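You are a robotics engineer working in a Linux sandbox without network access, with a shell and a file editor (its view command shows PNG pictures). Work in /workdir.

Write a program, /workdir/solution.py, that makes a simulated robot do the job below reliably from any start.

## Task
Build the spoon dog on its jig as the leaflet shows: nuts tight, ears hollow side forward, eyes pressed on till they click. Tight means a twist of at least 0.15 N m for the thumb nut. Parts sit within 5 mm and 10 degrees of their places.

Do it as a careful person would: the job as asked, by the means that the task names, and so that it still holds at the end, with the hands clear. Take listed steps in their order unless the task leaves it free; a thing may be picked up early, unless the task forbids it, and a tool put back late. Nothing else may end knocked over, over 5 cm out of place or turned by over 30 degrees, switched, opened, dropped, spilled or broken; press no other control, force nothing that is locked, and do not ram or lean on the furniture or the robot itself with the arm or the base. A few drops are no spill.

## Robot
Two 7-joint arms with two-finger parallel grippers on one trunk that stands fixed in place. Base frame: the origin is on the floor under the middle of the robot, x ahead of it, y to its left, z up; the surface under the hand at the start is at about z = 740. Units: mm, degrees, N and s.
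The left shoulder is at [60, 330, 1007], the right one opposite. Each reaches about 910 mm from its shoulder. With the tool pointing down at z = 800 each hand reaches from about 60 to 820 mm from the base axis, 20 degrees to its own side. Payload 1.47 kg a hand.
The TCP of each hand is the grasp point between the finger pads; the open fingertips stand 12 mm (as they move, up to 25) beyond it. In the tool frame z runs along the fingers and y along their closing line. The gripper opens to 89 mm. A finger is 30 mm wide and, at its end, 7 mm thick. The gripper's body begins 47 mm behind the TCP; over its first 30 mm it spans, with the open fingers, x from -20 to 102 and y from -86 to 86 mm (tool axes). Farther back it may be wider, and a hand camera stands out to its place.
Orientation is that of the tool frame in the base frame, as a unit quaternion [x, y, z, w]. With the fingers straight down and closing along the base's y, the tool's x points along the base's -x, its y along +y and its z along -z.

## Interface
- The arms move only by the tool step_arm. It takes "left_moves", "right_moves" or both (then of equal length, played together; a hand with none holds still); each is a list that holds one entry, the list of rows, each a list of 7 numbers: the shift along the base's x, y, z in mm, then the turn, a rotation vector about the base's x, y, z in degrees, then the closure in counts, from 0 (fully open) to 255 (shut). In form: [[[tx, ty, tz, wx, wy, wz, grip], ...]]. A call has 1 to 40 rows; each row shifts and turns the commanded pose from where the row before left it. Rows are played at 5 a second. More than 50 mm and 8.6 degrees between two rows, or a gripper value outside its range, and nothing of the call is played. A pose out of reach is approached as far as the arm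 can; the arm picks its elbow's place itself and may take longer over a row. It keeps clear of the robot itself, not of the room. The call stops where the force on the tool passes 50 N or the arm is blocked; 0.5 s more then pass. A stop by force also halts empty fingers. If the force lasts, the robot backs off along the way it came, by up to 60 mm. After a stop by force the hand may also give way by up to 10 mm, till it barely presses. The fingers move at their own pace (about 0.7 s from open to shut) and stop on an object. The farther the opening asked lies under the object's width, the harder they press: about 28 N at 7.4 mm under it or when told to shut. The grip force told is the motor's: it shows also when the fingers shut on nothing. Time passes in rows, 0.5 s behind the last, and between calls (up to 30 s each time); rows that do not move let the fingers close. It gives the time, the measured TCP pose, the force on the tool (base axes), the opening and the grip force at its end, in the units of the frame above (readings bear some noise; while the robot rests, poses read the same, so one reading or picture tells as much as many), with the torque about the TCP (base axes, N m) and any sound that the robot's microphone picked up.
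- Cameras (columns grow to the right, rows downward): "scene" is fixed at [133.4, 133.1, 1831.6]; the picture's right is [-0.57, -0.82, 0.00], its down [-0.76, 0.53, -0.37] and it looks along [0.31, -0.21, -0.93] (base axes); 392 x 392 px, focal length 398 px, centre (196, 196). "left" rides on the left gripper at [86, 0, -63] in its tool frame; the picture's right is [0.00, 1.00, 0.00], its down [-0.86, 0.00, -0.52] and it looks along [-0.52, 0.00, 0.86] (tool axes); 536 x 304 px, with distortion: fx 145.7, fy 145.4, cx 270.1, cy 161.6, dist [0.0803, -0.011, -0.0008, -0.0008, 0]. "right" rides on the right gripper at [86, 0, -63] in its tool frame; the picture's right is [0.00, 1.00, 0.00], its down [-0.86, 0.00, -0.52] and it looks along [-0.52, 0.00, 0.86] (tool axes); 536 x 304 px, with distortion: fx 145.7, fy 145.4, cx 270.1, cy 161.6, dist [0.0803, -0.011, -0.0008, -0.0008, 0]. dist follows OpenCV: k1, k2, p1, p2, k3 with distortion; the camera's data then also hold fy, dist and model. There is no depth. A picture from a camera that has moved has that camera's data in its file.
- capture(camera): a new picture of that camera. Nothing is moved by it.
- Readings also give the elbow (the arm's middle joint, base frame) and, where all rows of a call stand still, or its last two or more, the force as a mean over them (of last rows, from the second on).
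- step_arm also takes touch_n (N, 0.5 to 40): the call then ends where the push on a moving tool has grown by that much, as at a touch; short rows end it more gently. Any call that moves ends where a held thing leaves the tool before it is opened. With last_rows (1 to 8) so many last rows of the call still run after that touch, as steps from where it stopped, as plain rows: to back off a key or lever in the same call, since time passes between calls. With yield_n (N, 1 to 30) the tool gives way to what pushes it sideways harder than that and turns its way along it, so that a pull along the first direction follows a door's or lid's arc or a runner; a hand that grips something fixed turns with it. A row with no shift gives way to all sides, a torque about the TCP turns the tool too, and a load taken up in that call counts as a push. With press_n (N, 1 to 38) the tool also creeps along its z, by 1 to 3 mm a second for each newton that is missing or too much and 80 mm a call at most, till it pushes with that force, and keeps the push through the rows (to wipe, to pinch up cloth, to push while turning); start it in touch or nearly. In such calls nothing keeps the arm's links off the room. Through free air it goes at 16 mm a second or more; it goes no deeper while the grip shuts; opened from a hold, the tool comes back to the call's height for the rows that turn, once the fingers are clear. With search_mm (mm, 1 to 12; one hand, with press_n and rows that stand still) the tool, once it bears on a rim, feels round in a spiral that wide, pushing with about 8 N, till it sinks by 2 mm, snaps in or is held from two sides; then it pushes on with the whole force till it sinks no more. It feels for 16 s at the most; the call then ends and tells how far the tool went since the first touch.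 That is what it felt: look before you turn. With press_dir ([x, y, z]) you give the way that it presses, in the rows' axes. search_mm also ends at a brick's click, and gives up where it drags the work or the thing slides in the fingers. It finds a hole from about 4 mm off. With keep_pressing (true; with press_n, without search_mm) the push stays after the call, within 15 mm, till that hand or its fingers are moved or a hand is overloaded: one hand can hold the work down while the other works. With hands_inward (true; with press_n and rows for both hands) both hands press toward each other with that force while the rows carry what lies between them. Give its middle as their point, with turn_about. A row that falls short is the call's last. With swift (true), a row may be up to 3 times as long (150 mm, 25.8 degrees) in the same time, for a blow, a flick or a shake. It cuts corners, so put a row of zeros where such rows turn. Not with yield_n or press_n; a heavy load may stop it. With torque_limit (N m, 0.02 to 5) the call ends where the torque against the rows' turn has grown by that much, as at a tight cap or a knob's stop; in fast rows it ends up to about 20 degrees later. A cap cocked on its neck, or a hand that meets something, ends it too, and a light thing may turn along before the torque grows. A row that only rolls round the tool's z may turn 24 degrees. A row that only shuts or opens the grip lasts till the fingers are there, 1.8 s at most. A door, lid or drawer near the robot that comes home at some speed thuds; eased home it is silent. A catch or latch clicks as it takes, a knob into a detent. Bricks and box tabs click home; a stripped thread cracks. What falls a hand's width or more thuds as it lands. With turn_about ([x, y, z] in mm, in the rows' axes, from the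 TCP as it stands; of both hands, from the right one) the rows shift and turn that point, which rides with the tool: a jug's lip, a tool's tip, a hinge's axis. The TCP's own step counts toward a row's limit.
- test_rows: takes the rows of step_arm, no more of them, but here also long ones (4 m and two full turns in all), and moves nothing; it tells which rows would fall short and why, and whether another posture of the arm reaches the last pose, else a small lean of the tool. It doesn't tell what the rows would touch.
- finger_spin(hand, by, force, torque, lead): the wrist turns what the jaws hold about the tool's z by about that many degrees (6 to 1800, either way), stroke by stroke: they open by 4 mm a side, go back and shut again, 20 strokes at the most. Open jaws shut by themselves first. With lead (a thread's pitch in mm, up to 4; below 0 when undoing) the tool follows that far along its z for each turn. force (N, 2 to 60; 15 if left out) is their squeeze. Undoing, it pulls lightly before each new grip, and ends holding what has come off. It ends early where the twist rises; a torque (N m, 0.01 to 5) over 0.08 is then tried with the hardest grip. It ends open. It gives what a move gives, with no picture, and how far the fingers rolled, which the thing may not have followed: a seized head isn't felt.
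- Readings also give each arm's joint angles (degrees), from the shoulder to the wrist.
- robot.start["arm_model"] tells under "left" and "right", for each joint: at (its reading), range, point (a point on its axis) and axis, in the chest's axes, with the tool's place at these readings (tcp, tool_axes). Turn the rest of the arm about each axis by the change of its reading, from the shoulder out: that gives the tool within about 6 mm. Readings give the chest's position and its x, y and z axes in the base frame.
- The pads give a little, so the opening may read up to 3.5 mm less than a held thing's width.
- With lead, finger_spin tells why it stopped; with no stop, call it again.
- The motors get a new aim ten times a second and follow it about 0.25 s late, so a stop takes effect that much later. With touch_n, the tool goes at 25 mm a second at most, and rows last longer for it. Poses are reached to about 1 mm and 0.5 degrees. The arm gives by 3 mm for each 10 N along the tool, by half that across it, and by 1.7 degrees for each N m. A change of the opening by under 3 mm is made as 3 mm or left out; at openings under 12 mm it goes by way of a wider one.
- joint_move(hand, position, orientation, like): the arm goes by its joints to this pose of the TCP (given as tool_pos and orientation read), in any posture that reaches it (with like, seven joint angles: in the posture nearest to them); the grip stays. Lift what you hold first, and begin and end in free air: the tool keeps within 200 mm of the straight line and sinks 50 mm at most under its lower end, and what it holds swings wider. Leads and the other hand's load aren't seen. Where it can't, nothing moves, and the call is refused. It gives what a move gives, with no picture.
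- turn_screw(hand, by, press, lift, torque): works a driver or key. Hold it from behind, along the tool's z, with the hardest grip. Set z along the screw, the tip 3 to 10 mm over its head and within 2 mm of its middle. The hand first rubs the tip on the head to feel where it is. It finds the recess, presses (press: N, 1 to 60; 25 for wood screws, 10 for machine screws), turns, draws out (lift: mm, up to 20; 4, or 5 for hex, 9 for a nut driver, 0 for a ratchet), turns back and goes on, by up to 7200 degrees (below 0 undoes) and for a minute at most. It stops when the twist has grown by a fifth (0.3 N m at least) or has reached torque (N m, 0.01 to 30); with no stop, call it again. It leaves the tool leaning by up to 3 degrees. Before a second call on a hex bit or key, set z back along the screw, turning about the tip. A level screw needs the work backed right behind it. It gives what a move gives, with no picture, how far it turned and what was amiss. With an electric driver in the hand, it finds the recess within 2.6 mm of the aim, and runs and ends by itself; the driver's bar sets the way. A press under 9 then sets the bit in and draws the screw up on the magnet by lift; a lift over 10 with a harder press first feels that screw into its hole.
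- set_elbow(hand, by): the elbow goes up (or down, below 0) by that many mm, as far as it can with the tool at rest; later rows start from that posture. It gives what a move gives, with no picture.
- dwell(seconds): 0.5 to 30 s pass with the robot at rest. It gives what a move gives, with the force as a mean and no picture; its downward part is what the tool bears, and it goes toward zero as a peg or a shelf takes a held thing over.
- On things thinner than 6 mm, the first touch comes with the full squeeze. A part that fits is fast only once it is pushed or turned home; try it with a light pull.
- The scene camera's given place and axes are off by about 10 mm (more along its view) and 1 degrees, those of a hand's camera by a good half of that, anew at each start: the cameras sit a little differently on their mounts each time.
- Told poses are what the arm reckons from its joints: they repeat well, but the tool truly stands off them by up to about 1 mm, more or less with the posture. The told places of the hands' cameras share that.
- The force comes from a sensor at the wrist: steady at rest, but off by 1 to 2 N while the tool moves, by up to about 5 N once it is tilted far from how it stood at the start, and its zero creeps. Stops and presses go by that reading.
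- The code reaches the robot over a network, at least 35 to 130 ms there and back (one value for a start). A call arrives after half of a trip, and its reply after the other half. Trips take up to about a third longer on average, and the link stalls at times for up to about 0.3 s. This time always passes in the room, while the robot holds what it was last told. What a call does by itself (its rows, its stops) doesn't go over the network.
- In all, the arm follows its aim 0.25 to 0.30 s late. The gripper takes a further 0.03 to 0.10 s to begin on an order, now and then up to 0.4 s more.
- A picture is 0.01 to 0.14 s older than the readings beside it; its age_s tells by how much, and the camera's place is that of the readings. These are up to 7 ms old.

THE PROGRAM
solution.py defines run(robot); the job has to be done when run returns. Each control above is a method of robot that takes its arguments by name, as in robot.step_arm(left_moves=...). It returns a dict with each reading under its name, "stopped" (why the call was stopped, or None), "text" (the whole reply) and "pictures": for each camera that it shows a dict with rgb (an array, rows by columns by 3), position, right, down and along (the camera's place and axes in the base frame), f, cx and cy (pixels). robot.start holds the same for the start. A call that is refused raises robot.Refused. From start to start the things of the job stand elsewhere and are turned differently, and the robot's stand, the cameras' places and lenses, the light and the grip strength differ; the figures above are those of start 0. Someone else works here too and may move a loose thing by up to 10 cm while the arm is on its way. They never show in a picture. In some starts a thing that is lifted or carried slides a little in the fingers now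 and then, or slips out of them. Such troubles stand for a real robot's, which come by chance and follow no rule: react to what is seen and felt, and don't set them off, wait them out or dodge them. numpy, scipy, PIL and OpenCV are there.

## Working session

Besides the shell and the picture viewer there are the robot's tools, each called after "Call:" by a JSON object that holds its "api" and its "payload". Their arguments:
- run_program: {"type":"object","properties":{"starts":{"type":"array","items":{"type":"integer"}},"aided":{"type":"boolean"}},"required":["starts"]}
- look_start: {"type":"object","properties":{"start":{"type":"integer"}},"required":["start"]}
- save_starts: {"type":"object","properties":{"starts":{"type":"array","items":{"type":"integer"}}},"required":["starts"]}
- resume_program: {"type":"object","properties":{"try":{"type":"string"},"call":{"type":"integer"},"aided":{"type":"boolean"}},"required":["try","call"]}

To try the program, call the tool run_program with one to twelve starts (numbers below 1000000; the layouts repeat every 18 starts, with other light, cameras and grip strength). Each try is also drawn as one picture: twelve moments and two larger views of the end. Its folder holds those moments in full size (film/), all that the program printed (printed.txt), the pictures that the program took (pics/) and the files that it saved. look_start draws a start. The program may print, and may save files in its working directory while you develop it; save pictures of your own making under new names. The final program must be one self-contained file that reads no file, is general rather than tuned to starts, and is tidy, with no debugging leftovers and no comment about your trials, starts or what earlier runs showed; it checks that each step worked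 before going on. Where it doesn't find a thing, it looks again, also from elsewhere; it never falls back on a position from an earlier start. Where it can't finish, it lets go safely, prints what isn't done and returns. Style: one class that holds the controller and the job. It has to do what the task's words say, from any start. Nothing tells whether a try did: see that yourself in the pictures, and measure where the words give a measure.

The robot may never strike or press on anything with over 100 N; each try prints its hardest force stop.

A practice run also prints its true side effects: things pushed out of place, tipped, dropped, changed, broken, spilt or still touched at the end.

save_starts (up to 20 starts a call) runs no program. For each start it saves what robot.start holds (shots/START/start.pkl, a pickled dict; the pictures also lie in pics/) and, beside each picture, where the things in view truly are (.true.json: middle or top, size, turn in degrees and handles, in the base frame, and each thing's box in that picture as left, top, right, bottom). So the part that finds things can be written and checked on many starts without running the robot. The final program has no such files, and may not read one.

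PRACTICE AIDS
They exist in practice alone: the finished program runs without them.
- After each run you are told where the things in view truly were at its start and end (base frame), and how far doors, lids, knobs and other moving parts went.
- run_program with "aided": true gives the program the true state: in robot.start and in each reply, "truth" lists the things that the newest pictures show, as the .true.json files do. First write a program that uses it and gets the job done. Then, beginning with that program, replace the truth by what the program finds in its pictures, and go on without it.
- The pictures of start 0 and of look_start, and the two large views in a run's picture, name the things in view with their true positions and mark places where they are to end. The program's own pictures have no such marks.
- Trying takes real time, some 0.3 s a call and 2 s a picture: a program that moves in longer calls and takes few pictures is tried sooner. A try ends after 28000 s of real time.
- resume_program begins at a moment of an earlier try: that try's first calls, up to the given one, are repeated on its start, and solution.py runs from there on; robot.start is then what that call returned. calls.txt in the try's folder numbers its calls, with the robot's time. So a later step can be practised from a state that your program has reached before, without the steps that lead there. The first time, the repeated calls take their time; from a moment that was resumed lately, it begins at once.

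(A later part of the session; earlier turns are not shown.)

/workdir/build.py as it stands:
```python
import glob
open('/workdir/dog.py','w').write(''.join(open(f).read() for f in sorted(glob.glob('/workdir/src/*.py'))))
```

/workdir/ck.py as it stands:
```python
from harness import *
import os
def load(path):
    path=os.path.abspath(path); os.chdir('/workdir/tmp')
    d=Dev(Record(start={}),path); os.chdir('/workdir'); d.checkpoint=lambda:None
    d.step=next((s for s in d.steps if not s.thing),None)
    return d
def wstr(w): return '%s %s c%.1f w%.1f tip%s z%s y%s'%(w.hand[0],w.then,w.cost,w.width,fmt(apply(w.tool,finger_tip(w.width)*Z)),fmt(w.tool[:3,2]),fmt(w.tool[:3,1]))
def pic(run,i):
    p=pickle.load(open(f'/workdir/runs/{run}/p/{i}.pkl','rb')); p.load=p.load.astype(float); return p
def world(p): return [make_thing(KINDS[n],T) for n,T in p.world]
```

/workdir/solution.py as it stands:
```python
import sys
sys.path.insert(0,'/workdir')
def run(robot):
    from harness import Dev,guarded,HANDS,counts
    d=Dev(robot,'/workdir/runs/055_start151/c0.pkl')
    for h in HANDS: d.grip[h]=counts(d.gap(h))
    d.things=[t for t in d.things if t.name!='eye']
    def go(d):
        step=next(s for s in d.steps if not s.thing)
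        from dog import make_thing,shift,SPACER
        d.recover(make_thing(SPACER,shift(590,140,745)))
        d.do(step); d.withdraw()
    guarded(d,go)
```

Call:
{"api": "resume_program", "payload": {"try": "055_start151", "call": 673, "aided": true}}

```text
start 151: the program ran to its end; ended at 1417 s after 144 calls; force stops 0; side effects: none; picture: runs/056_start151/film.png
truly, at the start (base frame, mm): spoon spine middle [453.0, 170.0, 791.0], turned 176.0 degrees; spoon tongue middle [436.0, 499.0, 768.0], turned -90.0 degrees; spoon skull middle [341.0, 487.0, 779.0], turned -90.0 degrees; right hind leg middle [487.0, -71.0, 791.0], turned -91.0 degrees; left hind leg middle [747.0, -115.0, 795.0], turned -48.0 degrees; right front leg middle [586.0, -93.0, 791.0], turned -97.0 degrees; left front leg middle [498.0, -212.0, 795.0], turned -85.0 degrees; spoon ear middle [400.0, -25.0, 780.0], turned -90.0 degrees; spoon ear middle [400.0, -75.0, 780.0], turned -90.0 degrees; spoon tail middle [400.0, -136.0, 793.0], turned -90.0 degrees; spacer ring middle [400.0, -180.0, 759.0], turned -90.0 degrees; spacer ring middle [400.0, -225.0, 759.0], turned -90.0 degrees; thumb nut middle [701.0, -204.0, 749.0], turned 89.0 degrees; thumb nut middle [362.0, 106.0, 749.0], turned 84.0 degrees; thumb nut middle [375.0, 53.0, 749.0], turned 129.0 degrees; bead eye middle [520.0, 78.0, 758.0], turned -136.0 degrees
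truly, at the end (base frame, mm): spoon spine middle [520.0, 205.0, 869.0], turned -90.0 degrees; spoon tongue middle [436.0, 499.0, 768.0], turned -90.0 degrees; spoon skull middle [341.0, 487.0, 779.0], turned -90.0 degrees; right hind leg middle [541.0, 122.0, 803.0], turned -89.0 degrees; left hind leg middle [498.0, 122.0, 807.0], turned -90.0 degrees; right front leg middle [542.0, 235.0, 803.0], turned -91.0 degrees; left front leg middle [498.0, 235.0, 807.0], turned -90.0 degrees; spoon ear middle [400.0, -25.0, 780.0], turned -90.0 degrees; spoon ear middle [400.0, -75.0, 780.0], turned -90.0 degrees; spoon tail middle [400.0, -136.0, 793.0], turned -90.0 degrees; spacer ring middle [520.0, 103.0, 865.0], turned 154.0 degrees; spacer ring middle [520.0, 204.0, 865.0], turned 120.0 degrees; thumb nut middle [701.0, -204.0, 749.0], turned 89.0 degrees; thumb nut middle [362.0, 106.0, 749.0], turned 84.0 degrees; thumb nut middle [375.0, 53.0, 749.0], turned 129.0 degrees; bead eye middle [423.0, 66.0, 747.0], turned 149.0 degrees
At the hip spacer: the spacer had to be pushed from where it lay.
```

```bash
cd /workdir; W=170 X="agree\|elbow\|board\|watch" ./lg 056_start151 0 80
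```

```text
[13 p4] found ((spacer 0.64 [607 138 743]))
[13 p4] found ((eye 0.57 [422 65.0 747]))
[13 p4] found ()
[26 p7] closely spacer 0.64 0.68 [607 138 743] up [0.0 0.0 1.0] moved 0.29
[26 p7]    truth [-0.1 -0.2 0.0] tilt 0.03 0
[37 p10] closely eye 0.57 0.73 [423 66.1 746] up [0.4 -0.8 -0.3] moved 8.88
[37 p10]    truth [-0.4 0.1 -0.9] tilt 109.26 121
[37 p10] ===== hip spacer
[37 p10] nudge spacer left 3.05 [-0.0 -63.0 0.0] z [0.0 -0.4 -0.9] x [-0.2 0.9 -0.4]
[41 p10] tight left 4.97 [438 456] 455.67
[49 p13] locate spacer 0.59 was 0.68 [-0.1 0.8 -0.7 0.0 0.0 -0.3]
[53 p13]   at start True [0.3 -0.1 -0.4]
[54 p13]   pushed [-0.4 -61.9 -0.2] [-0.3 0.0 0.1]
[57 p13] TROUBLE the spacer had to be pushed from where it lay
[59 p13] tight left 0.68 [0.0 48.6] 375.79
[72 p17] found ((spacer 0.61 [606 80.0 743]))
[72 p17] found ()
[72 p17] found ()
[85 p20] closely spacer 0.61 0.64 [606 80.2 743] up [0.0 0.0 1.0] moved 0.28
[85 p20]    truth [-0.8 0.2 0.0] tilt 0.02 0
[85 p20] way spacer left mount 4.76 width 18.00 tip [0.0 -7.0 2.0] z [0.0 -0.0 -1.0] leans (0 0)
[91 p20] tight left 4.40 [214 260] 260.11
[99 p23] locate spacer 0.61 was 0.64 [-0.1 -0.1 -0.3 0.0 0.1 -0.2]
[101 p23] at grasp spacer [-0.2 0.2 -0.0]
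[102 p23] closed 18.90 for 18.00 (-0.30 -0.30 0.00)
[102 p23] lift 0 1.61 1.61 9.56
[103 p23] --- mount
[106 p23] tight left 7.87 [0.0 20.5] 313.44
[113 p26] align spine 0.64 1117 [0.1 -0.2 0.5 -0.0 -0.0 -0.4]
[115 p26] route right 25 5.00
[119 p27] unwind right [461 102 859] [-92.8 -33.7 157 119 -99.7 60.0 154]
[124 p27]   raised False [394 -51.9 1070] [-80.5 31.6 152 153 -102 79.9 148]
[125 p27]   unwound [394 -52.1 1070] [60.8 -27.2 3.9 153 -95.6 62.3 151]
[126 p27] route right 26 4.81
[132 p28] in hand spacer 0 0 0.69 300 [-0.3 0.0 -0.4] [-0.1 -0.8 -0.2]
[132 p28]    truth [-0.8 0.1 -0.4] tilt 0.88 0
[135 p28]   peck [0.0 0.0] [-0.4 -0.1 5.2]
[135 p28]   in after 1 hip spacer [-0.4 -0.1 5.2]
[136 p28]   down [-0.2 -0.5 -0.3] True (-0.60 0.00 0.30)
[142 p30] inspect hip spacer 0.64 121 [-0.1 -0.1 -0.9] [1.1 1.4 -0.0]
[144 p30] END 377 MB
```

View /workdir/runs/056_start151/film.png

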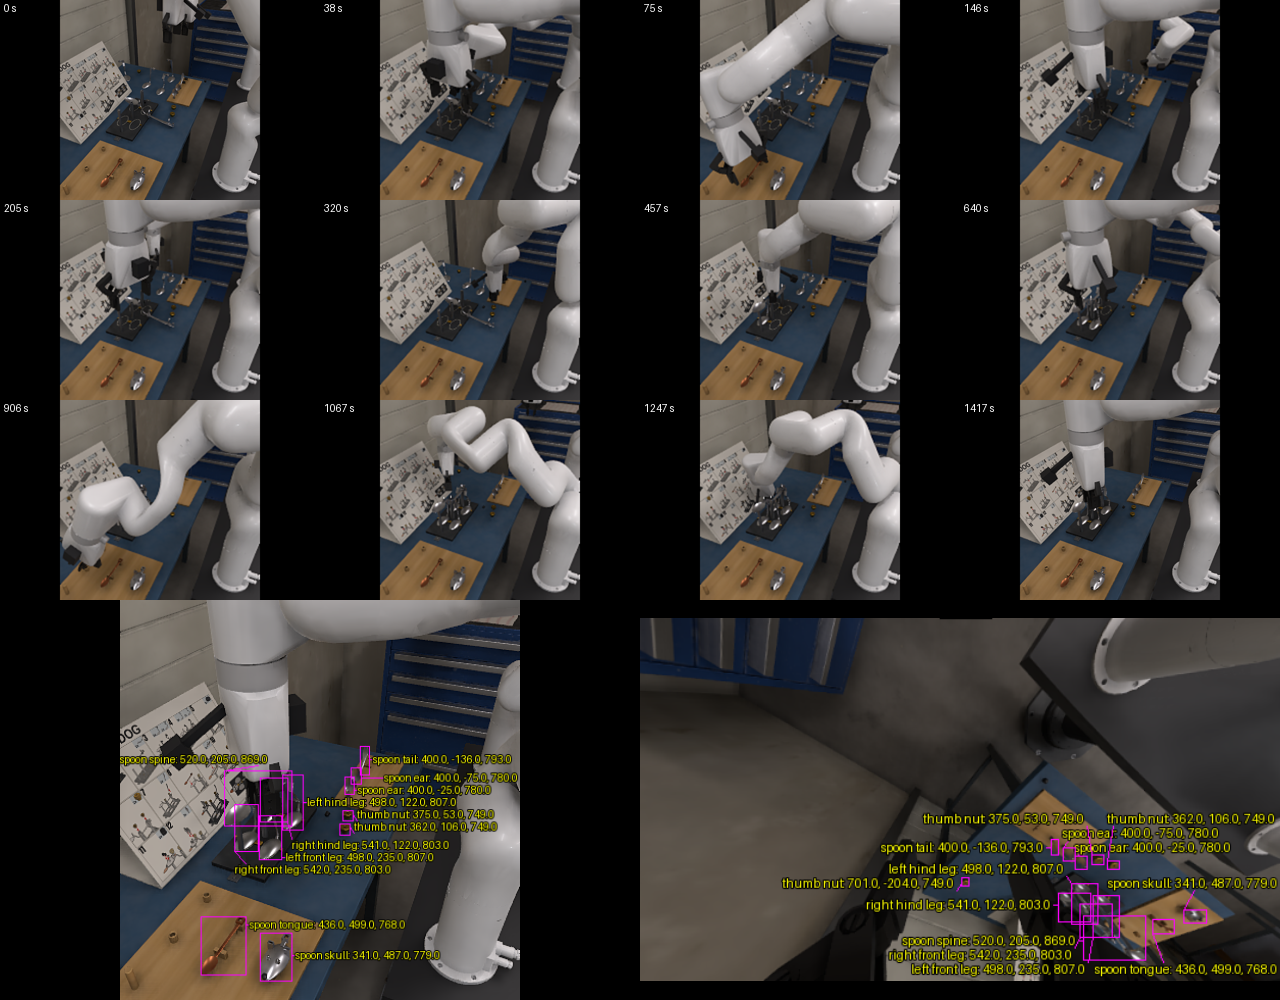

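```bash
cd /workdir; export OPENBLAS_NUM_THREADS=1 OMP_NUM_THREADS=1; mv bak/src_ctx15b_untested bak/src_ctx15b; python3 final.py && cp tmp/final_solution.py solution.py && cp solution.py bak/solution_057.py; python3 -m py_compile solution.py; wc -l solution.py; diff bak/solution_054.py solution.py | head -120; grep -n "truth\|note(\|open(\|pickle" solution.py | head
```

```text
3062 lines
3061 solution.py
1472c1472,1473
<     return tools[fine], (cost + 2 * skimming)[fine]
---
>     edgewise = (tools[:, :3, 1] @ across) ** 2
>     return tools[fine], (cost + 2 * skimming + edgewise)[fine]
2375c2376
<         moved = own + np.arange(0, 55, 3)[:, None, None] * way
---
>         moved = own + np.arange(0, 73, 3)[:, None, None] * way
2384c2385
<         run, near = self.free_run(own, way, points), around(points, middle_of(thing) + 15 * way)
---
>         run, near = self.free_run(own, way, points), around(points, middle_of(thing) + 20 * way)
2396c2397
<             total = cost[free] - lengths[free] / 12 + self.strain(hand, tools[free])
---
>             total = cost[free] - lengths[free] / 16 + self.strain(hand, tools[free])
2401,2402c2402,2415
<                 yield Record(hand=hand, thing=thing, then="nudge", cost=total.min(), start=starts[at],
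<                              move=lengths[at] * way, push=(lengths[at] + 5) * way)
---
>                 yield Record(hand=hand, thing=thing, found_at=thing.pose, then="nudge", cost=total.min(),
>                              start=starts[at], move=lengths[at] * way, push=(lengths[at] + 5) * way)
> 
>     def roomy_spots(self, thing):
>         """The spots on the floor round a thing at which a hand has room to spare."""
>         spots = ground_at(TABLE)[::5, ::5]
>         spots = spots[(norm(spots - middle_of(thing)) < 160) & (from_rim(spots, self.jig) > 60)]
>         spots[:, 2] = floor_under(spots, self.things)
>         points = thinned(self.obstacles(HANDS[0], thing, with_other=False), 6.0)
>         tall, roomy = points[points[:, 2] > floor_under(points, self.things) + 2], np.zeros(len(spots), bool)
>         for yaw in range(0, 360, 30):
>             tools = np.array([facing(spot + (finger_tip(30) + 2) * Z, yaw) for spot in spots])
>             roomy |= (self.above_floor(tools, hand_points(30)) > 0) & (hand_clearance(tools, 30, tall, 8.0) > 6)
>         return spots[roomy]
2405,2408c2418,2429
<         """Ways to push a small thing along the floor, the cheaper the better it can be taken where it ends."""
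<         tried = sum(way.then == "nudge" and way.thing.kind is thing.kind for way in self.shunned)
<         ground = cKDTree(self.obstacles(HANDS[0], thing, with_other=False)[:, :2])
<         for spin in SPINS[tried % 2::2] if thing.radius < 30 and tried < 8 else ():
---
>         """Ways to push a small thing along the floor, the cheaper the better it can be taken where it ends, or the
>         nearer to free ground that is. A push that has left it where it was is shunned."""
>         tried = [way for way in self.shunned if way.then == "nudge" and way.thing.kind is thing.kind]
>         if thing.radius >= 30 or len(tried) >= 8:
>             return
>         in_vain = [way.move for way in tried if norm((way.found_at - thing.pose)[:3, 3]) < 8]
>         roomy, before = self.roomy_spots(thing), thing.pose
> 
>         def shut_in():
>             return norm(roomy[roomy[:, 2] < middle_of(thing)[2]] - middle_of(thing)).min(initial=160)
> 
>         for spin in SPINS:
2411c2432,2434
<                 before, thing.pose = thing.pose, shift(way.move) @ thing.pose
---
>                 way.cost += 4 + 0.5 * len(tried) + 6 * sum(angle(move, way.move) < 25 for move in in_vain)
>                 way.cost -= shut_in() / 10
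>                 thing.pose = shift(way.move) @ before
2414,2415c2437
<                 way.cost += 5 + 0.5 * tried + 0.6 * min(grasps, default=15.0)
<                 way.cost -= min(ground.query(middle_of(thing)[:2])[0], 50) / 20
---
>                 way.cost += shut_in() / 10 + 0.6 * min(grasps, default=15.0)
```

```bash
cd /workdir; export OPENBLAS_NUM_THREADS=1 OMP_NUM_THREADS=1; cat tmp/n3.py; nproc; time timeout 280 ./py tmp/n3.py "[('spacer',(520,160)),('spacer',(330,100)),('spacer',(800,-250))]" 2>&1 | tail -30
```

```text
from ck import *
import sys,json,time
d=load('runs/055_start151/c0.pkl'); d.note=lambda *a:None
for kind,xy in eval(sys.argv[1]):
    sp=make_thing(KINDS[kind],shift(xy[0],xy[1],TABLE+30)); d.things.append(sp); set_down(sp,d.things)
    print(kind,xy,'plain',[round(w.cost,1) for h in HANDS for w in d.cheapest(h,sp)],'rough',[round(w.cost,1) for h in HANDS for w in d.cheapest(h,sp,rough=True)]); t=time.time()
    for w in sorted(d.nudges(sp),key=lambda w:w.cost)[:4]: print('   ',w.hand,round(w.cost,1),fmt(w.move),'z',fmt(w.start[:3,2]),'x',fmt(w.start[:3,0]))
    print('    time',round(time.time()-t)); d.things.remove(sp)
1
spacer (520, 160) plain [] rough []
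    time 11
spacer (330, 100) plain [np.float64(3.2), np.float64(3.2)] rough [np.float64(3.2), np.float64(3.2)]
    left 6.3 [0.0 72.0 0.0] z [0.0 -0.0 -1.0] x [1.0 0.0 0.0]
    right 6.6 [-0.0 -72.0 0.0] z [0.0 -0.0 -1.0] x [1.0 0.0 0.0]
    right 6.6 [18.6 69.5 0.0] z [-0.0 -0.0 -1.0] x [0.9 -0.3 0.0]
    right 7.0 [36.0 62.4 0.0] z [0.0 -0.0 -1.0] x [1.0 0.0 0.0]
    time 28
spacer (800, -250) plain [np.float64(5.0)] rough [np.float64(5.0)]
    right 4.8 [-62.4 36.0 0.0] z [0.4 -0.0 -0.9] x [0.5 0.9 0.2]
    right 5.2 [-36.0 62.4 0.0] z [0.4 0.0 -0.9] x [-0.7 -0.6 -0.3]
    right 5.3 [-69.5 18.6 0.0] z [0.4 -0.0 -0.9] x [0.2 1.0 0.1]
    right 5.3 [-50.9 50.9 0.0] z [0.4 -0.0 -0.9] x [0.5 0.9 0.2]
    time 11
real	0m55.977s
user	0m55.792s
sys	0m0.134s
```

```bash
cd /workdir; grep -n "nudges" -B32 -A22 solution.py | sed -n '60,140p'
```

```text
2444-                for way in self.cheapest(hand, thing, limit=30.0 + 120 * self.way_from_under(thing).any(), rough=True)]
2445-        for way in ways:
2446-            way.then = "put down"
2447-        if not self.holder(thing) and all(way.cost > 6 for way in ways):
2448:            ways += self.nudges(thing)
2449-        if not ways:
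2450-            raise Lost(thing, f"there is no way to bring the {thing.name} to its place")
2451-        return min(ways, key=lambda way: way.cost)
2452-
2453-    # ------------------------------------------------------------ taking and leaving things
2454-
2455-    def side_views(self, hand, base, away):
2456-        """Two tool poses beside the given one that show what is before the fingers from different sides."""
2457-        offsets = np.array(list(itertools.product((-50, -25, 0), (-45, -25, 0, 25, 45), (0, 25, 55))), float)
2458-        moves = offsets @ np.array([base[:3, 0], base[:3, 1], away])
2459-        tools = np.array([shift(move * share) @ base for move in moves for share in (0.25, 0.5, 0.75, 1)] + [base])
2460-        clear = self.tool_room(hand, tools)
2461-        joints, awkward = inverse(self.arms[hand], np.concatenate([tools[3::4], [base]]))
2462-        fine = (clear[:-1].reshape(-1, 4).min(1) > min(12, clear[-1] - 2)) & np.isfinite(awkward[:-1])
2463-        fine &= np.abs(joints[:-1] - joints[-1]).max(1) < 60
2464-        if not fine.any():
2465-            return base, base
2466-        return [tools[3::4][np.where(fine, offsets @ [-0.6, side, -0.4], -np.inf).argmax()] for side in (1, -1)]
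2467-
2468-    def come_up_to(self, hand, target, away, short):
2469-        """Brings the tool to that many mm short of a pose, by way of places that show it from different sides.
2470-        Returns the pictures from these places."""
--
2907-                    self.things.append(thing)
2908-            if thing not in self.things:
2909-                step.thing = None
2910-                raise Trouble(f"the {step.name} has come off")
2911-            print(f"The {step.name} can't be made out in its place.")
2912-        if step.finish == "click" and not step.fast:
2913-            self.press_from_above(thing)
2914-            step.fast = self.clicked()
2915-        if step.finish == "screw" and not step.fast:
2916-            step.fast = self.tighten_again(thing)
2917-        if not step.fast:
2918-            if step.finish == "click":
2919-                thing.pose, thing.placed, thing.racked, step.thing = shift(0, 0, 1.2) @ thing.pose, False, True, None
2920-            raise Trouble(f"the {step.name} isn't fast")
2921-
2922-    # ------------------------------------------------------------ the job
2923-
2924-    def way_aside(self, thing):
2925-        for rests in (usual_rests(thing), thing.rests):
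2926-            ways = list(itertools.islice(self.ways_aside(thing, rests), 3))
2927-            if ways:
2928-                return min(ways, key=lambda way: way.cost)
2929-        raise Trouble(f"no way to set the {thing.name} aside")
2930-
2931-    def way_to_clear(self, step):
2932-        """The next move in setting aside what a hand holds to no purpose, or what lies where the dog is to stand."""
2933-        things = [thing for thing in self.held.values() if thing and thing.kind is not step.kind]
2934-        if not any(self.held.values()) and step in self.steps[:5]:
2935-            things = [thing for thing in self.loose(NUT) + self.loose(EYE) if on_slab(middle_of(thing), self.jig, -4)]
2936-        for thing in things:
2937-            with contextlib.suppress(Trouble):
2938-                return self.way_aside(thing)
2939:            ways = [] if self.holder(thing) else list(self.nudges(thing))
2940-            if ways:
2941-                return min(ways, key=lambda way: way.cost)
2942-        return None
2943-
2944-    def loose(self, kind):
2945-        return [thing for thing in self.things if thing.kind is kind and not thing.placed]
2946-
2947-    def recover(self, thing):
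2948-        """Looks for a thing that has gone from its place, and closely at all that turns up."""
2949-        known = list(self.things)
2950-        self.search([thing.kind], near=middle_of(thing))
2951-        for found in [each for each in self.things if each not in known and each.grips and not each.racked]:
2952-            self.look_closely(found)
2953-
2954-    def fell_in_place(self, step, thing):
2955-        """Whether a part that was lost over its seat has come down on it, or a nut on the dog near it."""
2956-        seat = make_thing(step.kind, self.find(step.support).pose @ step.seat)
2957-        reach = 70 if step.kind is NUT else 35
2958-        if thing.kind is not step.kind or norm((middle_of(seat) - middle_of(thing))[:2]) > reach:
2959-            return False
```

Call:
{"api": "run_program", "payload": {"starts": [158,159,160,161,162,163,164,165,166,167,168,169], "aided": false}}

```text
start 158: the program ran to its end; ended at 2086 s after 1338 calls; force stops 0; side effects: none; picture: runs/057_start158/film.png
truly, at the start (base frame, mm): spoon spine middle [642.0, 465.0, 756.0], turned 83.0 degrees; spoon tongue middle [443.0, 425.0, 768.0], turned -88.0 degrees; spoon skull middle [349.0, 410.0, 779.0], turned -88.0 degrees; right hind leg middle [343.0, 106.0, 791.0], turned -26.0 degrees; left hind leg middle [618.0, -222.0, 795.0], turned -79.0 degrees; right front leg middle [544.0, -85.0, 791.0], turned 140.0 degrees; left front leg middle [494.0, -259.0, 795.0], turned -82.0 degrees; spoon ear middle [406.0, -70.0, 780.0], turned -94.0 degrees; spoon ear middle [402.0, -120.0, 780.0], turned -94.0 degrees; spoon tail middle [399.0, -181.0, 793.0], turned -94.0 degrees; spacer ring middle [396.0, -225.0, 759.0],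 turned -94.0 degrees; spacer ring middle [393.0, -269.0, 759.0], turned -94.0 degrees; thumb nut middle [386.0, -314.0, 749.0], turned -7.0 degrees; thumb nut middle [382.0, 239.0, 749.0], turned 97.0 degrees; thumb nut middle [268.0, -225.0, 749.0], turned 169.0 degrees; bead eye middle [423.0, 121.0, 746.0], turned 125.0 degrees
truly, at the end (base frame, mm): spoon spine middle [520.0, 154.0, 869.0], turned -90.0 degrees; spoon tongue middle [521.0, 261.0, 884.0], turned -90.0 degrees; spoon skull middle [521.0, 244.0, 895.0], turned -91.0 degrees; right hind leg middle [541.0, 72.0, 803.0], turned -87.0 degrees; left hind leg middle [498.0, 71.0, 807.0], turned -90.0 degrees; right front leg middle [541.0, 185.0, 803.0], turned -88.0 degrees; left front leg middle [499.0, 185.0, 807.0], turned -90.0 degrees; spoon ear middle [505.0, 229.0, 922.0], turned -92.0 degrees; spoon ear middle [537.0, 228.0, 922.0], turned -91.0 degrees; spoon tail middle [520.0, 16.0, 886.0], turned -90.0 degrees; spacer ring middle [520.0, 53.0, 865.0], turned -104.0 degrees; spacer ring middle [520.0, 153.0, 865.0], turned 103.0 degrees; thumb nut middle [520.0, 53.0, 877.0], turned 144.0 degrees; thumb nut middle [520.0, 153.0, 877.0], turned -175.0 degrees; thumb nut middle [520.0, 207.0, 907.0], turned 20.0 degrees; bead eye middle [530.0, 254.0, 904.0], turned 103.0 degrees
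The spoon dog is built.

start 159: the program ran to its end; ended at 2791 s after 1534 calls; force stops 0; side effects: none; picture: runs/057_start159/film.png
truly, at the start (base frame, mm): spoon spine middle [501.0, 108.0, 766.0], turned 113.0 degrees; spoon tongue middle [518.0, 322.0, 768.0], turned -89.0 degrees; spoon skull middle [423.0, 309.0, 779.0], turned -89.0 degrees; right hind leg middle [637.0, -128.0, 791.0], turned 64.0 degrees; left hind leg middle [831.0, -340.0, 795.0], turned -171.0 degrees; right front leg middle [605.0, -245.0, 791.0], turned -156.0 degrees; left front leg middle [641.0, -366.0, 795.0], turned 177.0 degrees; spoon ear middle [462.0, -186.0, 780.0], turned -93.0 degrees; spoon ear middle [460.0, -236.0, 780.0], turned -93.0 degrees; spoon tail middle [457.0, -297.0, 793.0], turned -93.0 degrees; spacer ring middle [455.0, -341.0, 759.0], turned -93.0 degrees; spacer ring middle [453.0, -386.0, 759.0], turned -93.0 degrees; thumb nut middle [736.0, -261.0, 749.0], turned 140.0 degrees; thumb nut middle [401.0, -84.0, 749.0], turned -29.0 degrees; thumb nut middle [354.0, -46.0, 749.0], turned 88.0 degrees; bead eye middle [521.0, -148.0, 746.0], turned -116.0 degrees
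truly, at the end (base frame, mm): spoon spine middle [570.0, 54.0, 869.0], turned -90.0 degrees; spoon tongue middle [570.0, 161.0, 884.0], turned -90.0 degrees; spoon skull middle [571.0, 144.0, 895.0], turned -90.0 degrees; right hind leg middle [590.0, -28.0, 803.0], turned -88.0 degrees; left hind leg middle [548.0, -29.0, 807.0], turned -90.0 degrees; right front leg middle [592.0, 84.0, 803.0], turned -90.0 degrees; left front leg middle [548.0, 84.0, 807.0], turned -89.0 degrees; spoon ear middle [586.0, 129.0, 922.0], turned -91.0 degrees; spoon ear middle [555.0, 128.0, 922.0], turned -90.0 degrees; spoon tail middle [568.0, -84.0, 886.0], turned -90.0 degrees; spacer ring middle [569.0, -47.0, 865.0], turned 13.0 degrees; spacer ring middle [570.0, 53.0, 865.0], turned -90.0 degrees; thumb nut middle [570.0, 107.0, 907.0], turned 94.0 degrees; thumb nut middle [570.0, 53.0, 877.0], turned -38.0 degrees; thumb nut middle [570.0, -47.0, 877.0], turned -6.0 degrees; bead eye middle [562.0, 155.0, 904.0], turned 124.0 degrees
At the right front leg: the right front leg isn't where it was.
At the skull: the skull slipped out of the fingers.
At the left ear: the left ear stays 10.7 mm off its seat.
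At the left ear: the left ear stays 9.4 mm off its seat.
At the left ear: the left ear stays 9.5 mm off its seat.
At the left ear: the left ear stays 11.5 mm off its seat.
At the left ear: the left hand didn't get where it was sent: it fell short.
The spoon dog is built.

start 160: the program ran to its end; ended at 2041 s after 1041 calls; force stops 0; side effects: none; picture: runs/057_start160/film.png
truly, at the start (base frame, mm): spoon spine middle [553.0, 503.0, 787.0], turned -47.0 degrees; spoon tongue middle [403.0, 442.0, 768.0], turned -89.0 degrees; spoon skull middle [308.0, 428.0, 779.0], turned -89.0 degrees; right hind leg middle [434.0, -145.0, 791.0], turned -87.0 degrees; left hind leg middle [665.0, -207.0, 795.0], turned 130.0 degrees; right front leg middle [555.0, -17.0, 791.0], turned -93.0 degrees; left front leg middle [522.0, -170.0, 795.0], turned 72.0 degrees; spoon ear middle [351.0, -65.0, 780.0], turned -91.0 degrees; spoon ear middle [350.0, -115.0, 780.0], turned -91.0 degrees; spoon tail middle [349.0, -176.0, 793.0], turned -91.0 degrees; spacer ring middle [348.0, -220.0, 759.0], turned -91.0 degrees; spacer ring middle [347.0, -265.0, 759.0], turned -91.0 degrees; thumb nut middle [444.0, 148.0, 761.0], turned 116.0 degrees; thumb nut middle [301.0, 51.0, 749.0], turned -8.0 degrees; thumb nut middle [250.0, 0.0, 749.0], turned -78.0 degrees; bead eye middle [364.0, 103.0, 746.0], turned 136.0 degrees
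truly, at the end (base frame, mm): spoon spine middle [470.0, 154.0, 869.0], turned -90.0 degrees; spoon tongue middle [468.0, 261.0, 884.0], turned -89.0 degrees; spoon skull middle [469.0, 244.0, 895.0], turned -90.0 degrees; right hind leg middle [491.0, 72.0, 803.0], turned -86.0 degrees; left hind leg middle [448.0, 70.0, 807.0], turned -87.0 degrees; right front leg middle [492.0, 184.0, 803.0], turned -91.0 degrees; left front leg middle [448.0, 184.0, 807.0], turned -90.0 degrees; spoon ear middle [453.0, 228.0, 922.0], turned -90.0 degrees; spoon ear middle [485.0, 230.0, 922.0], turned -88.0 degrees; spoon tail middle [471.0, 16.0, 886.0], turned -90.0 degrees; spacer ring middle [470.0, 53.0, 865.0], turned -88.0 degrees; spacer ring middle [470.0, 153.0, 865.0], turned 77.0 degrees; thumb nut middle [470.0, 153.0, 877.0], turned 147.0 degrees; thumb nut middle [469.0, 207.0, 907.0], turned -25.0 degrees; thumb nut middle [470.0, 53.0, 877.0], turned -82.0 degrees; bead eye middle [477.0, 255.0, 904.0], turned 61.0 degrees
At the left front leg: the left front leg isn't where it was.
The spoon dog is built.

start 161: the program ran to its end; ended at 1887 s after 1137 calls; force stops 0; side effects: none; picture: runs/057_start161/film.png
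truly, at the start (base frame, mm): spoon spine middle [353.0, 248.0, 759.0], turned 107.0 degrees; spoon tongue middle [439.0, 489.0, 768.0], turned -87.0 degrees; spoon skull middle [344.0, 472.0, 779.0], turned -87.0 degrees; right hind leg middle [433.0, -45.0, 791.0], turned -96.0 degrees; left hind leg middle [689.0, -146.0, 795.0], turned -117.0 degrees; right front leg middle [537.0, -15.0, 791.0], turned -56.0 degrees; left front leg middle [475.0, -226.0, 795.0], turned 95.0 degrees; spoon ear middle [337.0, -10.0, 780.0], turned -91.0 degrees; spoon ear middle [336.0, -60.0, 780.0], turned -91.0 degrees; spoon tail middle [334.0, -122.0, 793.0], turned -91.0 degrees; spacer ring middle [333.0, -166.0, 759.0], turned -91.0 degrees; spacer ring middle [332.0, -211.0, 759.0], turned -91.0 degrees; thumb nut middle [283.0, -64.0, 759.0], turned -156.0 degrees; thumb nut middle [314.0, 84.0, 749.0], turned 55.0 degrees; thumb nut middle [540.0, -119.0, 749.0], turned 48.0 degrees; bead eye middle [259.0, 17.0, 756.0], turned -20.0 degrees
truly, at the end (base frame, mm): spoon spine middle [470.0, 204.0, 869.0], turned -90.0 degrees; spoon tongue middle [470.0, 311.0, 884.0], turned -90.0 degrees; spoon skull middle [469.0, 295.0, 895.0], turned -90.0 degrees; right hind leg middle [494.0, 118.0, 803.0], turned -98.0 degrees; left hind leg middle [447.0, 119.0, 807.0], turned -86.0 degrees; right front leg middle [494.0, 233.0, 803.0], turned -95.0 degrees; left front leg middle [448.0, 235.0, 807.0], turned -91.0 degrees; spoon ear middle [485.0, 279.0, 922.0], turned -89.0 degrees; spoon ear middle [454.0, 280.0, 922.0], turned -90.0 degrees; spoon tail middle [470.0, 66.0, 886.0], turned -90.0 degrees; spacer ring middle [469.0, 103.0, 865.0], turned -86.0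 degrees; spacer ring middle [469.0, 203.0, 865.0], turned -91.0 degrees; thumb nut middle [470.0, 203.0, 877.0], turned -173.0 degrees; thumb nut middle [470.0, 103.0, 877.0], turned 101.0 degrees; thumb nut middle [470.0, 257.0, 907.0], turned 16.0 degrees; bead eye middle [461.0, 305.0, 904.0], turned 71.0 degrees
The spoon dog is built.

start 162: the program ran to its end; ended at 2075 s after 1151 calls; force stops 0; side effects: none; picture: runs/057_start162/film.png
truly, at the start (base frame, mm): spoon spine middle [432.0, 186.0, 759.0], turned 30.0 degrees; spoon tongue middle [475.0, 341.0, 768.0], turned -86.0 degrees; spoon skull middle [381.0, 321.0, 779.0], turned -86.0 degrees; right hind leg middle [489.0, -249.0, 791.0], turned -95.0 degrees; left hind leg middle [714.0, -357.0, 795.0], turned -82.0 degrees; right front leg middle [597.0, -240.0, 791.0], turned -97.0 degrees; left front leg middle [497.0, -359.0, 795.0], turned 66.0 degrees; spoon ear middle [400.0, -175.0, 780.0], turned -90.0 degrees; spoon ear middle [400.0, -225.0, 780.0], turned -90.0 degrees; spoon tail middle [400.0, -286.0, 793.0], turned -90.0 degrees; spacer ring middle [400.0, -330.0, 759.0], turned -90.0 degrees; spacer ring middle [400.0, -375.0, 759.0], turned -90.0 degrees; thumb nut middle [600.0, -164.0, 749.0], turned -92.0 degrees; thumb nut middle [282.0, -371.0, 749.0], turned 163.0 degrees; thumb nut middle [605.0, -383.0, 749.0], turned 87.0 degrees; bead eye middle [411.0, -98.0, 746.0], turned -42.0 degrees
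truly, at the end (base frame, mm): spoon spine middle [520.0, 55.0, 869.0], turned -90.0 degrees; spoon tongue middle [519.0, 162.0, 884.0], turned -90.0 degrees; spoon skull middle [519.0, 145.0, 895.0], turned -90.0 degrees; right hind leg middle [541.0, -28.0, 803.0], turned -87.0 degrees; left hind leg middle [498.0, -30.0, 807.0], turned -88.0 degrees; right front leg middle [540.0, 85.0, 803.0], turned -89.0 degrees; left front leg middle [497.0, 84.0, 807.0], turned -88.0 degrees; spoon ear middle [504.0, 129.0, 922.0], turned -90.0 degrees; spoon ear middle [534.0, 129.0, 922.0], turned -90.0 degrees; spoon tail middle [522.0, -83.0, 886.0], turned -90.0 degrees; spacer ring middle [520.0, -47.0, 865.0], turned -10.0 degrees; spacer ring middle [520.0, 53.0, 865.0], turned -80.0 degrees; thumb nut middle [520.0, 53.0, 877.0], turned 39.0 degrees; thumb nut middle [519.0, 107.0, 907.0], turned -11.0 degrees; thumb nut middle [520.0, -47.0, 877.0], turned -109.0 degrees; bead eye middle [510.0, 155.0, 904.0], turned 88.0 degrees
At the right front leg: the right front leg isn't where it was.
The spoon dog is built.

start 163: the program ran to its end; ended at 2348 s after 1397 calls; force stops 0; side effects: none; picture: runs/057_start163/film.png
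truly, at the start (base frame, mm): spoon spine middle [460.0, 311.0, 767.0], turned -89.0 degrees; spoon tongue middle [401.0, 420.0, 768.0], turned -84.0 degrees; spoon skull middle [308.0, 398.0, 779.0], turned -84.0 degrees; right hind leg middle [688.0, -225.0, 791.0], turned 83.0 degrees; left hind leg middle [446.0, -84.0, 795.0], turned 4.0 degrees; right front leg middle [549.0, -133.0, 791.0], turned 93.0 degrees; left front leg middle [473.0, -247.0, 795.0], turned -16.0 degrees; spoon ear middle [350.0, -75.0, 780.0], turned -90.0 degrees; spoon ear middle [350.0, -125.0, 780.0], turned -90.0 degrees; spoon tail middle [350.0, -186.0, 793.0], turned -90.0 degrees; spacer ring middle [350.0, -230.0, 759.0], turned -90.0 degrees; spacer ring middle [350.0, -275.0, 759.0], turned -90.0 degrees; thumb nut middle [262.0, 10.0, 749.0], turned -158.0 degrees; thumb nut middle [426.0, -172.0, 749.0], turned -20.0 degrees; thumb nut middle [558.0, -45.0, 749.0], turned 111.0 degrees; bead eye middle [316.0, -65.0, 756.0], turned 41.0 degrees
truly, at the end (base frame, mm): spoon spine middle [469.0, 155.0, 869.0], turned -89.0 degrees; spoon tongue middle [468.0, 261.0, 884.0], turned -90.0 degrees; spoon skull middle [469.0, 245.0, 895.0], turned -89.0 degrees; right hind leg middle [491.0, 73.0, 803.0], turned -87.0 degrees; left hind leg middle [448.0, 71.0, 807.0], turned -89.0 degrees; right front leg middle [490.0, 185.0, 803.0], turned -88.0 degrees; left front leg middle [447.0, 184.0, 807.0], turned -89.0 degrees; spoon ear middle [454.0, 230.0, 922.0], turned -89.0 degrees; spoon ear middle [484.0, 229.0, 922.0], turned -89.0 degrees; spoon tail middle [471.0, 17.0, 886.0], turned -89.0 degrees; spacer ring middle [470.0, 53.0, 865.0], turned -168.0 degrees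; spacer ring middle [470.0, 153.0, 865.0], turned 92.0 degrees; thumb nut middle [469.0, 207.0, 907.0], turned -62.0 degrees; thumb nut middle [470.0, 53.0, 877.0], turned -47.0 degrees; thumb nut middle [469.0, 153.0, 877.0], turned 168.0 degrees; bead eye middle [460.0, 255.0, 904.0], turned 11.0 degrees
At the right front leg: the right front leg slipped out of the fingers.
At the hip spacer: the spacer slipped out of the fingers.
At the tongue: the tongue slipped out of the fingers.
The spoon dog is built.

start 164: the program ran to its end; ended at 2378 s after 1308 calls; force stops 0; side effects: none; picture: runs/057_start164/film.png
truly, at the start (base frame, mm): spoon spine middle [663.0, 330.0, 762.0], turned -13.0 degrees; spoon tongue middle [512.0, 399.0, 768.0], turned -90.0 degrees; spoon skull middle [417.0, 388.0, 779.0], turned -90.0 degrees; right hind leg middle [628.0, -138.0, 791.0], turned 80.0 degrees; left hind leg middle [746.0, -189.0, 795.0], turned 174.0 degrees; right front leg middle [785.0, -284.0, 791.0], turned -174.0 degrees; left front leg middle [567.0, -288.0, 795.0], turned 90.0 degrees; spoon ear middle [450.0, -125.0, 780.0], turned -90.0 degrees; spoon ear middle [450.0, -175.0, 780.0], turned -90.0 degrees; spoon tail middle [450.0, -236.0, 793.0], turned -90.0 degrees; spacer ring middle [450.0, -280.0, 759.0], turned -90.0 degrees; spacer ring middle [450.0, -325.0, 759.0], turned -90.0 degrees; thumb nut middle [579.0, 53.0, 761.0], turned -44.0 degrees; thumb nut middle [333.0, -278.0, 749.0], turned -72.0 degrees; thumb nut middle [438.0, 37.0, 749.0], turned 175.0 degrees; bead eye middle [413.0, -359.0, 746.0], turned -53.0 degrees
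truly, at the end (base frame, mm): spoon spine middle [570.0, 104.0, 869.0], turned -90.0 degrees; spoon tongue middle [571.0, 211.0, 884.0], turned -92.0 degrees; spoon skull middle [570.0, 195.0, 895.0], turned -92.0 degrees; right hind leg middle [591.0, 23.0, 803.0], turned -87.0 degrees; left hind leg middle [548.0, 20.0, 807.0], turned -88.0 degrees; right front leg middle [591.0, 135.0, 803.0], turned -89.0 degrees; left front leg middle [547.0, 134.0, 807.0], turned -88.0 degrees; spoon ear middle [586.0, 179.0, 922.0], turned -91.0 degrees; spoon ear middle [555.0, 180.0, 922.0], turned -91.0 degrees; spoon tail middle [572.0, -33.0, 886.0], turned -90.0 degrees; spacer ring middle [570.0, 3.0, 865.0], turned 108.0 degrees; spacer ring middle [570.0, 103.0, 865.0], turned -90.0 degrees; thumb nut middle [570.0, 3.0, 877.0], turned 105.0 degrees; thumb nut middle [570.0, 157.0, 907.0], turned -70.0 degrees; thumb nut middle [570.0, 103.0, 877.0], turned 113.0 degrees; bead eye middle [562.0, 205.0, 904.0], turned 163.0 degrees
At the neck nut: the neck nut's thread hasn't caught.
At the neck nut: the neck nut's thread hasn't caught.
The spoon dog is built.

start 165: the program ran to its end; ended at 2015 s after 1058 calls; force stops 0; side effects: none; picture: runs/057_start165/film.png
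truly, at the start (base frame, mm): spoon spine middle [576.0, 86.0, 791.0], turned 150.0 degrees; spoon tongue middle [573.0, 370.0, 768.0], turned -91.0 degrees; spoon skull middle [478.0, 360.0, 779.0], turned -91.0 degrees; right hind leg middle [641.0, -92.0, 791.0], turned -144.0 degrees; left hind leg middle [819.0, -302.0, 795.0], turned -69.0 degrees; right front leg middle [714.0, -229.0, 791.0], turned 1.0 degrees; left front leg middle [606.0, -304.0, 795.0], turned 111.0 degrees; spoon ear middle [500.0, -125.0, 780.0], turned -90.0 degrees; spoon ear middle [500.0, -175.0, 780.0], turned -90.0 degrees; spoon tail middle [500.0, -236.0, 793.0], turned -90.0 degrees; spacer ring middle [500.0, -280.0, 759.0], turned -90.0 degrees; spacer ring middle [500.0, -325.0, 759.0], turned -90.0 degrees; thumb nut middle [451.0, -218.0, 759.0], turned -3.0 degrees; thumb nut middle [490.0, -53.0, 749.0], turned 90.0 degrees; thumb nut middle [617.0, -186.0, 749.0], turned 114.0 degrees; bead eye middle [451.0, -23.0, 746.0], turned -142.0 degrees
truly, at the end (base frame, mm): spoon spine middle [620.0, 104.0, 869.0], turned -90.0 degrees; spoon tongue middle [619.0, 211.0, 884.0], turned -90.0 degrees; spoon skull middle [619.0, 194.0, 895.0], turned -90.0 degrees; right hind leg middle [641.0, 22.0, 803.0], turned -88.0 degrees; left hind leg middle [599.0, 21.0, 807.0], turned -92.0 degrees; right front leg middle [641.0, 135.0, 803.0], turned -88.0 degrees; left front leg middle [597.0, 134.0, 807.0], turned -89.0 degrees; spoon ear middle [604.0, 178.0, 922.0], turned -90.0 degrees; spoon ear middle [634.0, 178.0, 922.0], turned -90.0 degrees; spoon tail middle [620.0, -34.0, 886.0], turned -90.0 degrees; spacer ring middle [620.0, 3.0, 865.0], turned -92.0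 degrees; spacer ring middle [620.0, 103.0, 865.0], turned -75.0 degrees; thumb nut middle [620.0, 103.0, 877.0], turned 107.0 degrees; thumb nut middle [620.0, 3.0, 877.0], turned -162.0 degrees; thumb nut middle [620.0, 157.0, 907.0], turned 69.0 degrees; bead eye middle [628.0, 204.0, 904.0], turned -159.0 degrees
At the hip nut: the hip nut's thread hasn't caught.
At the left eye: no room for the fingers at the eye.
The spoon dog is built.

start 166: the program ran to its end; ended at 4030 s after 2379 calls; force stops 0; side effects: none; picture: runs/057_start166/film.png
truly, at the start (base frame, mm): spoon spine middle [756.0, 534.0, 761.0], turned -161.0 degrees; spoon tongue middle [560.0, 476.0, 768.0], turned -87.0 degrees; spoon skull middle [466.0, 459.0, 779.0], turned -87.0 degrees; right hind leg middle [594.0, -98.0, 791.0], turned -91.0 degrees; left hind leg middle [704.0, -94.0, 795.0], turned 7.0 degrees; right front leg middle [877.0, -126.0, 791.0], turned 154.0 degrees; left front leg middle [653.0, -219.0, 795.0], turned 92.0 degrees; spoon ear middle [505.0, -4.0, 780.0], turned -90.0 degrees; spoon ear middle [504.0, -54.0, 780.0], turned -90.0 degrees; spoon tail middle [504.0, -115.0, 793.0], turned -90.0 degrees; spacer ring middle [503.0, -159.0, 759.0], turned -90.0 degrees; spacer ring middle [503.0, -204.0, 759.0], turned -90.0 degrees; thumb nut middle [457.0, 259.0, 749.0], turned 26.0 degrees; thumb nut middle [692.0, 34.0, 752.0], turned -166.0 degrees; thumb nut middle [436.0, 131.0, 749.0], turned -151.0 degrees; bead eye middle [496.0, 76.0, 746.0], turned -174.0 degrees
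truly, at the end (base frame, mm): spoon spine middle [620.0, 205.0, 869.0], turned -90.0 degrees; spoon tongue middle [620.0, 312.0, 884.0], turned -90.0 degrees; spoon skull middle [619.0, 295.0, 895.0], turned -89.0 degrees; right hind leg middle [641.0, 122.0, 803.0], turned -87.0 degrees; left hind leg middle [598.0, 121.0, 807.0], turned -89.0 degrees; right front leg middle [641.0, 235.0, 803.0], turned -89.0 degrees; left front leg middle [598.0, 235.0, 807.0], turned -89.0 degrees; spoon ear middle [577.0, 182.0, 755.0], turned -44.0 degrees; spoon tail middle [623.0, 67.0, 886.0], turned -90.0 degrees; spacer ring middle [620.0, 103.0, 865.0], turned 122.0 degrees; thumb nut middle [620.0, 103.0, 877.0], turned -65.0 degrees; thumb nut middle [620.0, 257.0, 907.0], turned -54.0 degrees; thumb nut middle [620.0, 203.0, 877.0], turned 86.0 degrees; spoon board middle [560.0, 493.0, 768.0], turned -87.0 degrees
At the right front leg: the right front leg isn't where it was.
At the tongue: the tongue slipped out of the fingers.
At the neck nut: the nut slipped out of the fingers.
At the right eye: the eye slipped out of the fingers.
At the right eye: the eye had to be pushed from where it lay.
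At the right eye: the eye had to be pushed from where it lay.
At the right eye: the eye was put down.
At the right ear: the ear slipped out of the fingers.
At the right ear: the ear had to be pushed from where it lay.
At the right ear: the ear had to be pushed from where it lay.
At the right ear: the ear had to be pushed from where it lay.
At the right ear: the ear slipped out of the fingers.
At the right ear: the ear had to be pushed from where it lay.
At the right ear: the ear had to be pushed from where it lay.
At the right ear: the fingers didn't close on the ear.
At the right ear: the ear had to be pushed from where it lay.
At the right ear: the ear had to be pushed from where it lay.
At the right ear: the fingers didn't close on the ear.
At the right ear: the ear had to be pushed from where it lay.
At the right ear: there is no way to bring the ear to its place.
At the right ear: there is no way to bring the ear to its place.
At the right ear: there is no way to bring the ear to its place.
Stopped: the right ear can't be mounted: there is no way to bring the ear to its place.
Not done: right ear.

start 167: the program ran to its end; ended at 2691 s after 1549 calls; force stops 0; side effects: none; picture: runs/057_start167/film.png
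truly, at the start (base frame, mm): spoon spine middle [548.0, 147.0, 791.0], turned 137.0 degrees; spoon tongue middle [514.0, 333.0, 768.0], turned -91.0 degrees; spoon skull middle [419.0, 322.0, 779.0], turned -91.0 degrees; right hind leg middle [546.0, -189.0, 791.0], turned -3.0 degrees; left hind leg middle [563.0, -347.0, 795.0], turned 95.0 degrees; right front leg middle [765.0, -368.0, 791.0], turned -125.0 degrees; left front leg middle [732.0, -249.0, 795.0], turned -30.0 degrees; spoon ear middle [450.0, -175.0, 780.0], turned -90.0 degrees; spoon ear middle [450.0, -225.0, 780.0], turned -90.0 degrees; spoon tail middle [450.0, -286.0, 793.0], turned -90.0 degrees; spacer ring middle [450.0, -330.0, 759.0], turned -90.0 degrees; spacer ring middle [450.0, -375.0, 759.0], turned -90.0 degrees; thumb nut middle [585.0, 10.0, 761.0], turned 54.0 degrees; thumb nut middle [626.0, -87.0, 761.0], turned 87.0 degrees; thumb nut middle [537.0, -125.0, 749.0], turned 127.0 degrees; bead eye middle [407.0, -57.0, 746.0], turned 130.0 degrees
truly, at the end (base frame, mm): spoon spine middle [570.0, 54.0, 869.0], turned -90.0 degrees; spoon tongue middle [569.0, 162.0, 884.0], turned -90.0 degrees; spoon skull middle [569.0, 145.0, 895.0], turned -90.0 degrees; right hind leg middle [591.0, -28.0, 803.0], turned -88.0 degrees; left hind leg middle [548.0, -30.0, 807.0], turned -87.0 degrees; right front leg middle [593.0, 84.0, 803.0], turned -93.0 degrees; spoon ear middle [584.0, 129.0, 922.0], turned -90.0 degrees; spoon ear middle [554.0, 130.0, 922.0], turned -87.0 degrees; spoon tail middle [571.0, -84.0, 886.0], turned -90.0 degrees; spacer ring middle [571.0, -47.0, 865.0], turned 124.0 degrees; thumb nut middle [570.0, -47.0, 877.0], turned 11.0 degrees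; thumb nut middle [570.0, 53.0, 877.0], turned -28.0 degrees; thumb nut middle [569.0, 107.0, 907.0], turned -65.0 degrees; bead eye middle [577.0, 155.0, 904.0], turned 59.0 degrees; bead eye middle [560.0, 155.0, 904.0], turned -1.0 degrees; spoon board middle [514.0, 349.0, 768.0], turned -91.0 degrees
At the left eye: the eye slipped out of the fingers.
The spoon dog is built.

start 168: the program ran to its end; ended at 2118 s after 1307 calls; force stops 0; side effects: none; picture: runs/057_start168/film.png
truly, at the start (base frame, mm): spoon spine middle [589.0, 203.0, 791.0], turned 39.0 degrees; spoon tongue middle [571.0, 383.0, 768.0], turned -94.0 degrees; spoon skull middle [475.0, 377.0, 779.0], turned -94.0 degrees; right hind leg middle [598.0, -198.0, 791.0], turned -76.0 degrees; left hind leg middle [845.0, -240.0, 795.0], turned -55.0 degrees; right front leg middle [692.0, -208.0, 791.0], turned -94.0 degrees; left front leg middle [642.0, -79.0, 795.0], turned 28.0 degrees; spoon ear middle [510.0, -131.0, 780.0], turned -92.0 degrees; spoon ear middle [508.0, -181.0, 780.0], turned -92.0 degrees; spoon tail middle [506.0, -243.0, 793.0], turned -92.0 degrees; spacer ring middle [504.0, -286.0, 759.0], turned -92.0 degrees; spacer ring middle [503.0, -331.0, 759.0], turned -92.0 degrees; thumb nut middle [426.0, -50.0, 749.0], turned -151.0 degrees; thumb nut middle [523.0, -88.0, 751.0], turned 89.0 degrees; thumb nut middle [380.0, -127.0, 749.0], turned -107.0 degrees; fittings board middle [476.0, -225.0, 750.0], turned -92.0 degrees
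truly, at the end (base frame, mm): spoon spine middle [620.0, 104.0, 869.0], turned -90.0 degrees; spoon tongue middle [619.0, 211.0, 884.0], turned -90.0 degrees; spoon skull middle [619.0, 195.0, 895.0], turned -90.0 degrees; right hind leg middle [641.0, 23.0, 803.0], turned -86.0 degrees; left hind leg middle [598.0, 20.0, 807.0], turned -87.0 degrees; right front leg middle [640.0, 135.0, 803.0], turned -88.0 degrees; left front leg middle [598.0, 135.0, 807.0], turned -90.0 degrees; spoon ear middle [604.0, 179.0, 922.0], turned -90.0 degrees; spoon ear middle [634.0, 180.0, 922.0], turned -91.0 degrees; spoon tail middle [621.0, -34.0, 886.0], turned -90.0 degrees; spacer ring middle [620.0, 3.0, 865.0], turned -163.0 degrees; spacer ring middle [619.0, 103.0, 865.0], turned -90.0 degrees; thumb nut middle [620.0, 3.0, 877.0], turned -19.0 degrees; thumb nut middle [619.0, 157.0, 907.0], turned 60.0 degrees; thumb nut middle [620.0, 103.0, 877.0], turned -152.0 degrees; bead eye middle [628.0, 205.0, 904.0], turned -46.0 degrees
At the neck nut: the nut slipped out of the fingers.
The spoon dog is built.

start 169: the program ran to its end; ended at 2202 s after 1089 calls; force stops 0; side effects: none; picture: runs/057_start169/film.png
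truly, at the start (base frame, mm): spoon spine middle [453.0, 170.0, 791.0], turned 176.0 degrees; spoon tongue middle [436.0, 499.0, 768.0], turned -90.0 degrees; spoon skull middle [341.0, 487.0, 779.0], turned -90.0 degrees; right hind leg middle [487.0, -71.0, 791.0], turned -91.0 degrees; left hind leg middle [747.0, -115.0, 795.0], turned -48.0 degrees; right front leg middle [586.0, -93.0, 791.0], turned -97.0 degrees; left front leg middle [498.0, -212.0, 795.0], turned -85.0 degrees; spoon ear middle [400.0, -25.0, 780.0], turned -90.0 degrees; spoon ear middle [400.0, -75.0, 780.0], turned -90.0 degrees; spoon tail middle [400.0, -136.0, 793.0], turned -90.0 degrees; spacer ring middle [400.0, -180.0, 759.0], turned -90.0 degrees; spacer ring middle [400.0, -225.0, 759.0], turned -90.0 degrees; thumb nut middle [701.0, -204.0, 749.0], turned 89.0 degrees; thumb nut middle [362.0, 106.0, 749.0], turned 84.0 degrees; thumb nut middle [375.0, 53.0, 749.0], turned 129.0 degrees; bead eye middle [520.0, 78.0, 758.0], turned -136.0 degrees
truly, at the end (base frame, mm): spoon spine middle [520.0, 205.0, 869.0], turned -90.0 degrees; spoon tongue middle [520.0, 311.0, 884.0], turned -90.0 degrees; spoon skull middle [520.0, 295.0, 895.0], turned -89.0 degrees; right hind leg middle [541.0, 122.0, 803.0], turned -88.0 degrees; left hind leg middle [498.0, 120.0, 807.0], turned -88.0 degrees; right front leg middle [540.0, 236.0, 803.0], turned -87.0 degrees; left front leg middle [498.0, 234.0, 807.0], turned -89.0 degrees; spoon ear middle [505.0, 280.0, 922.0], turned -89.0 degrees; spoon ear middle [536.0, 280.0, 922.0], turned -91.0 degrees; spoon tail middle [521.0, 67.0, 886.0], turned -90.0 degrees; spacer ring middle [520.0, 103.0, 865.0], turned -79.0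 degrees; spacer ring middle [520.0, 203.0, 865.0], turned -93.0 degrees; thumb nut middle [520.0, 103.0, 877.0], turned -123.0 degrees; thumb nut middle [520.0, 257.0, 907.0], turned -81.0 degrees; thumb nut middle [520.0, 203.0, 877.0], turned -146.0 degrees; bead eye middle [511.0, 305.0, 904.0], turned -60.0 degrees
At the right hind leg: the right hind leg slipped out of the fingers.
The spoon dog is built.
```

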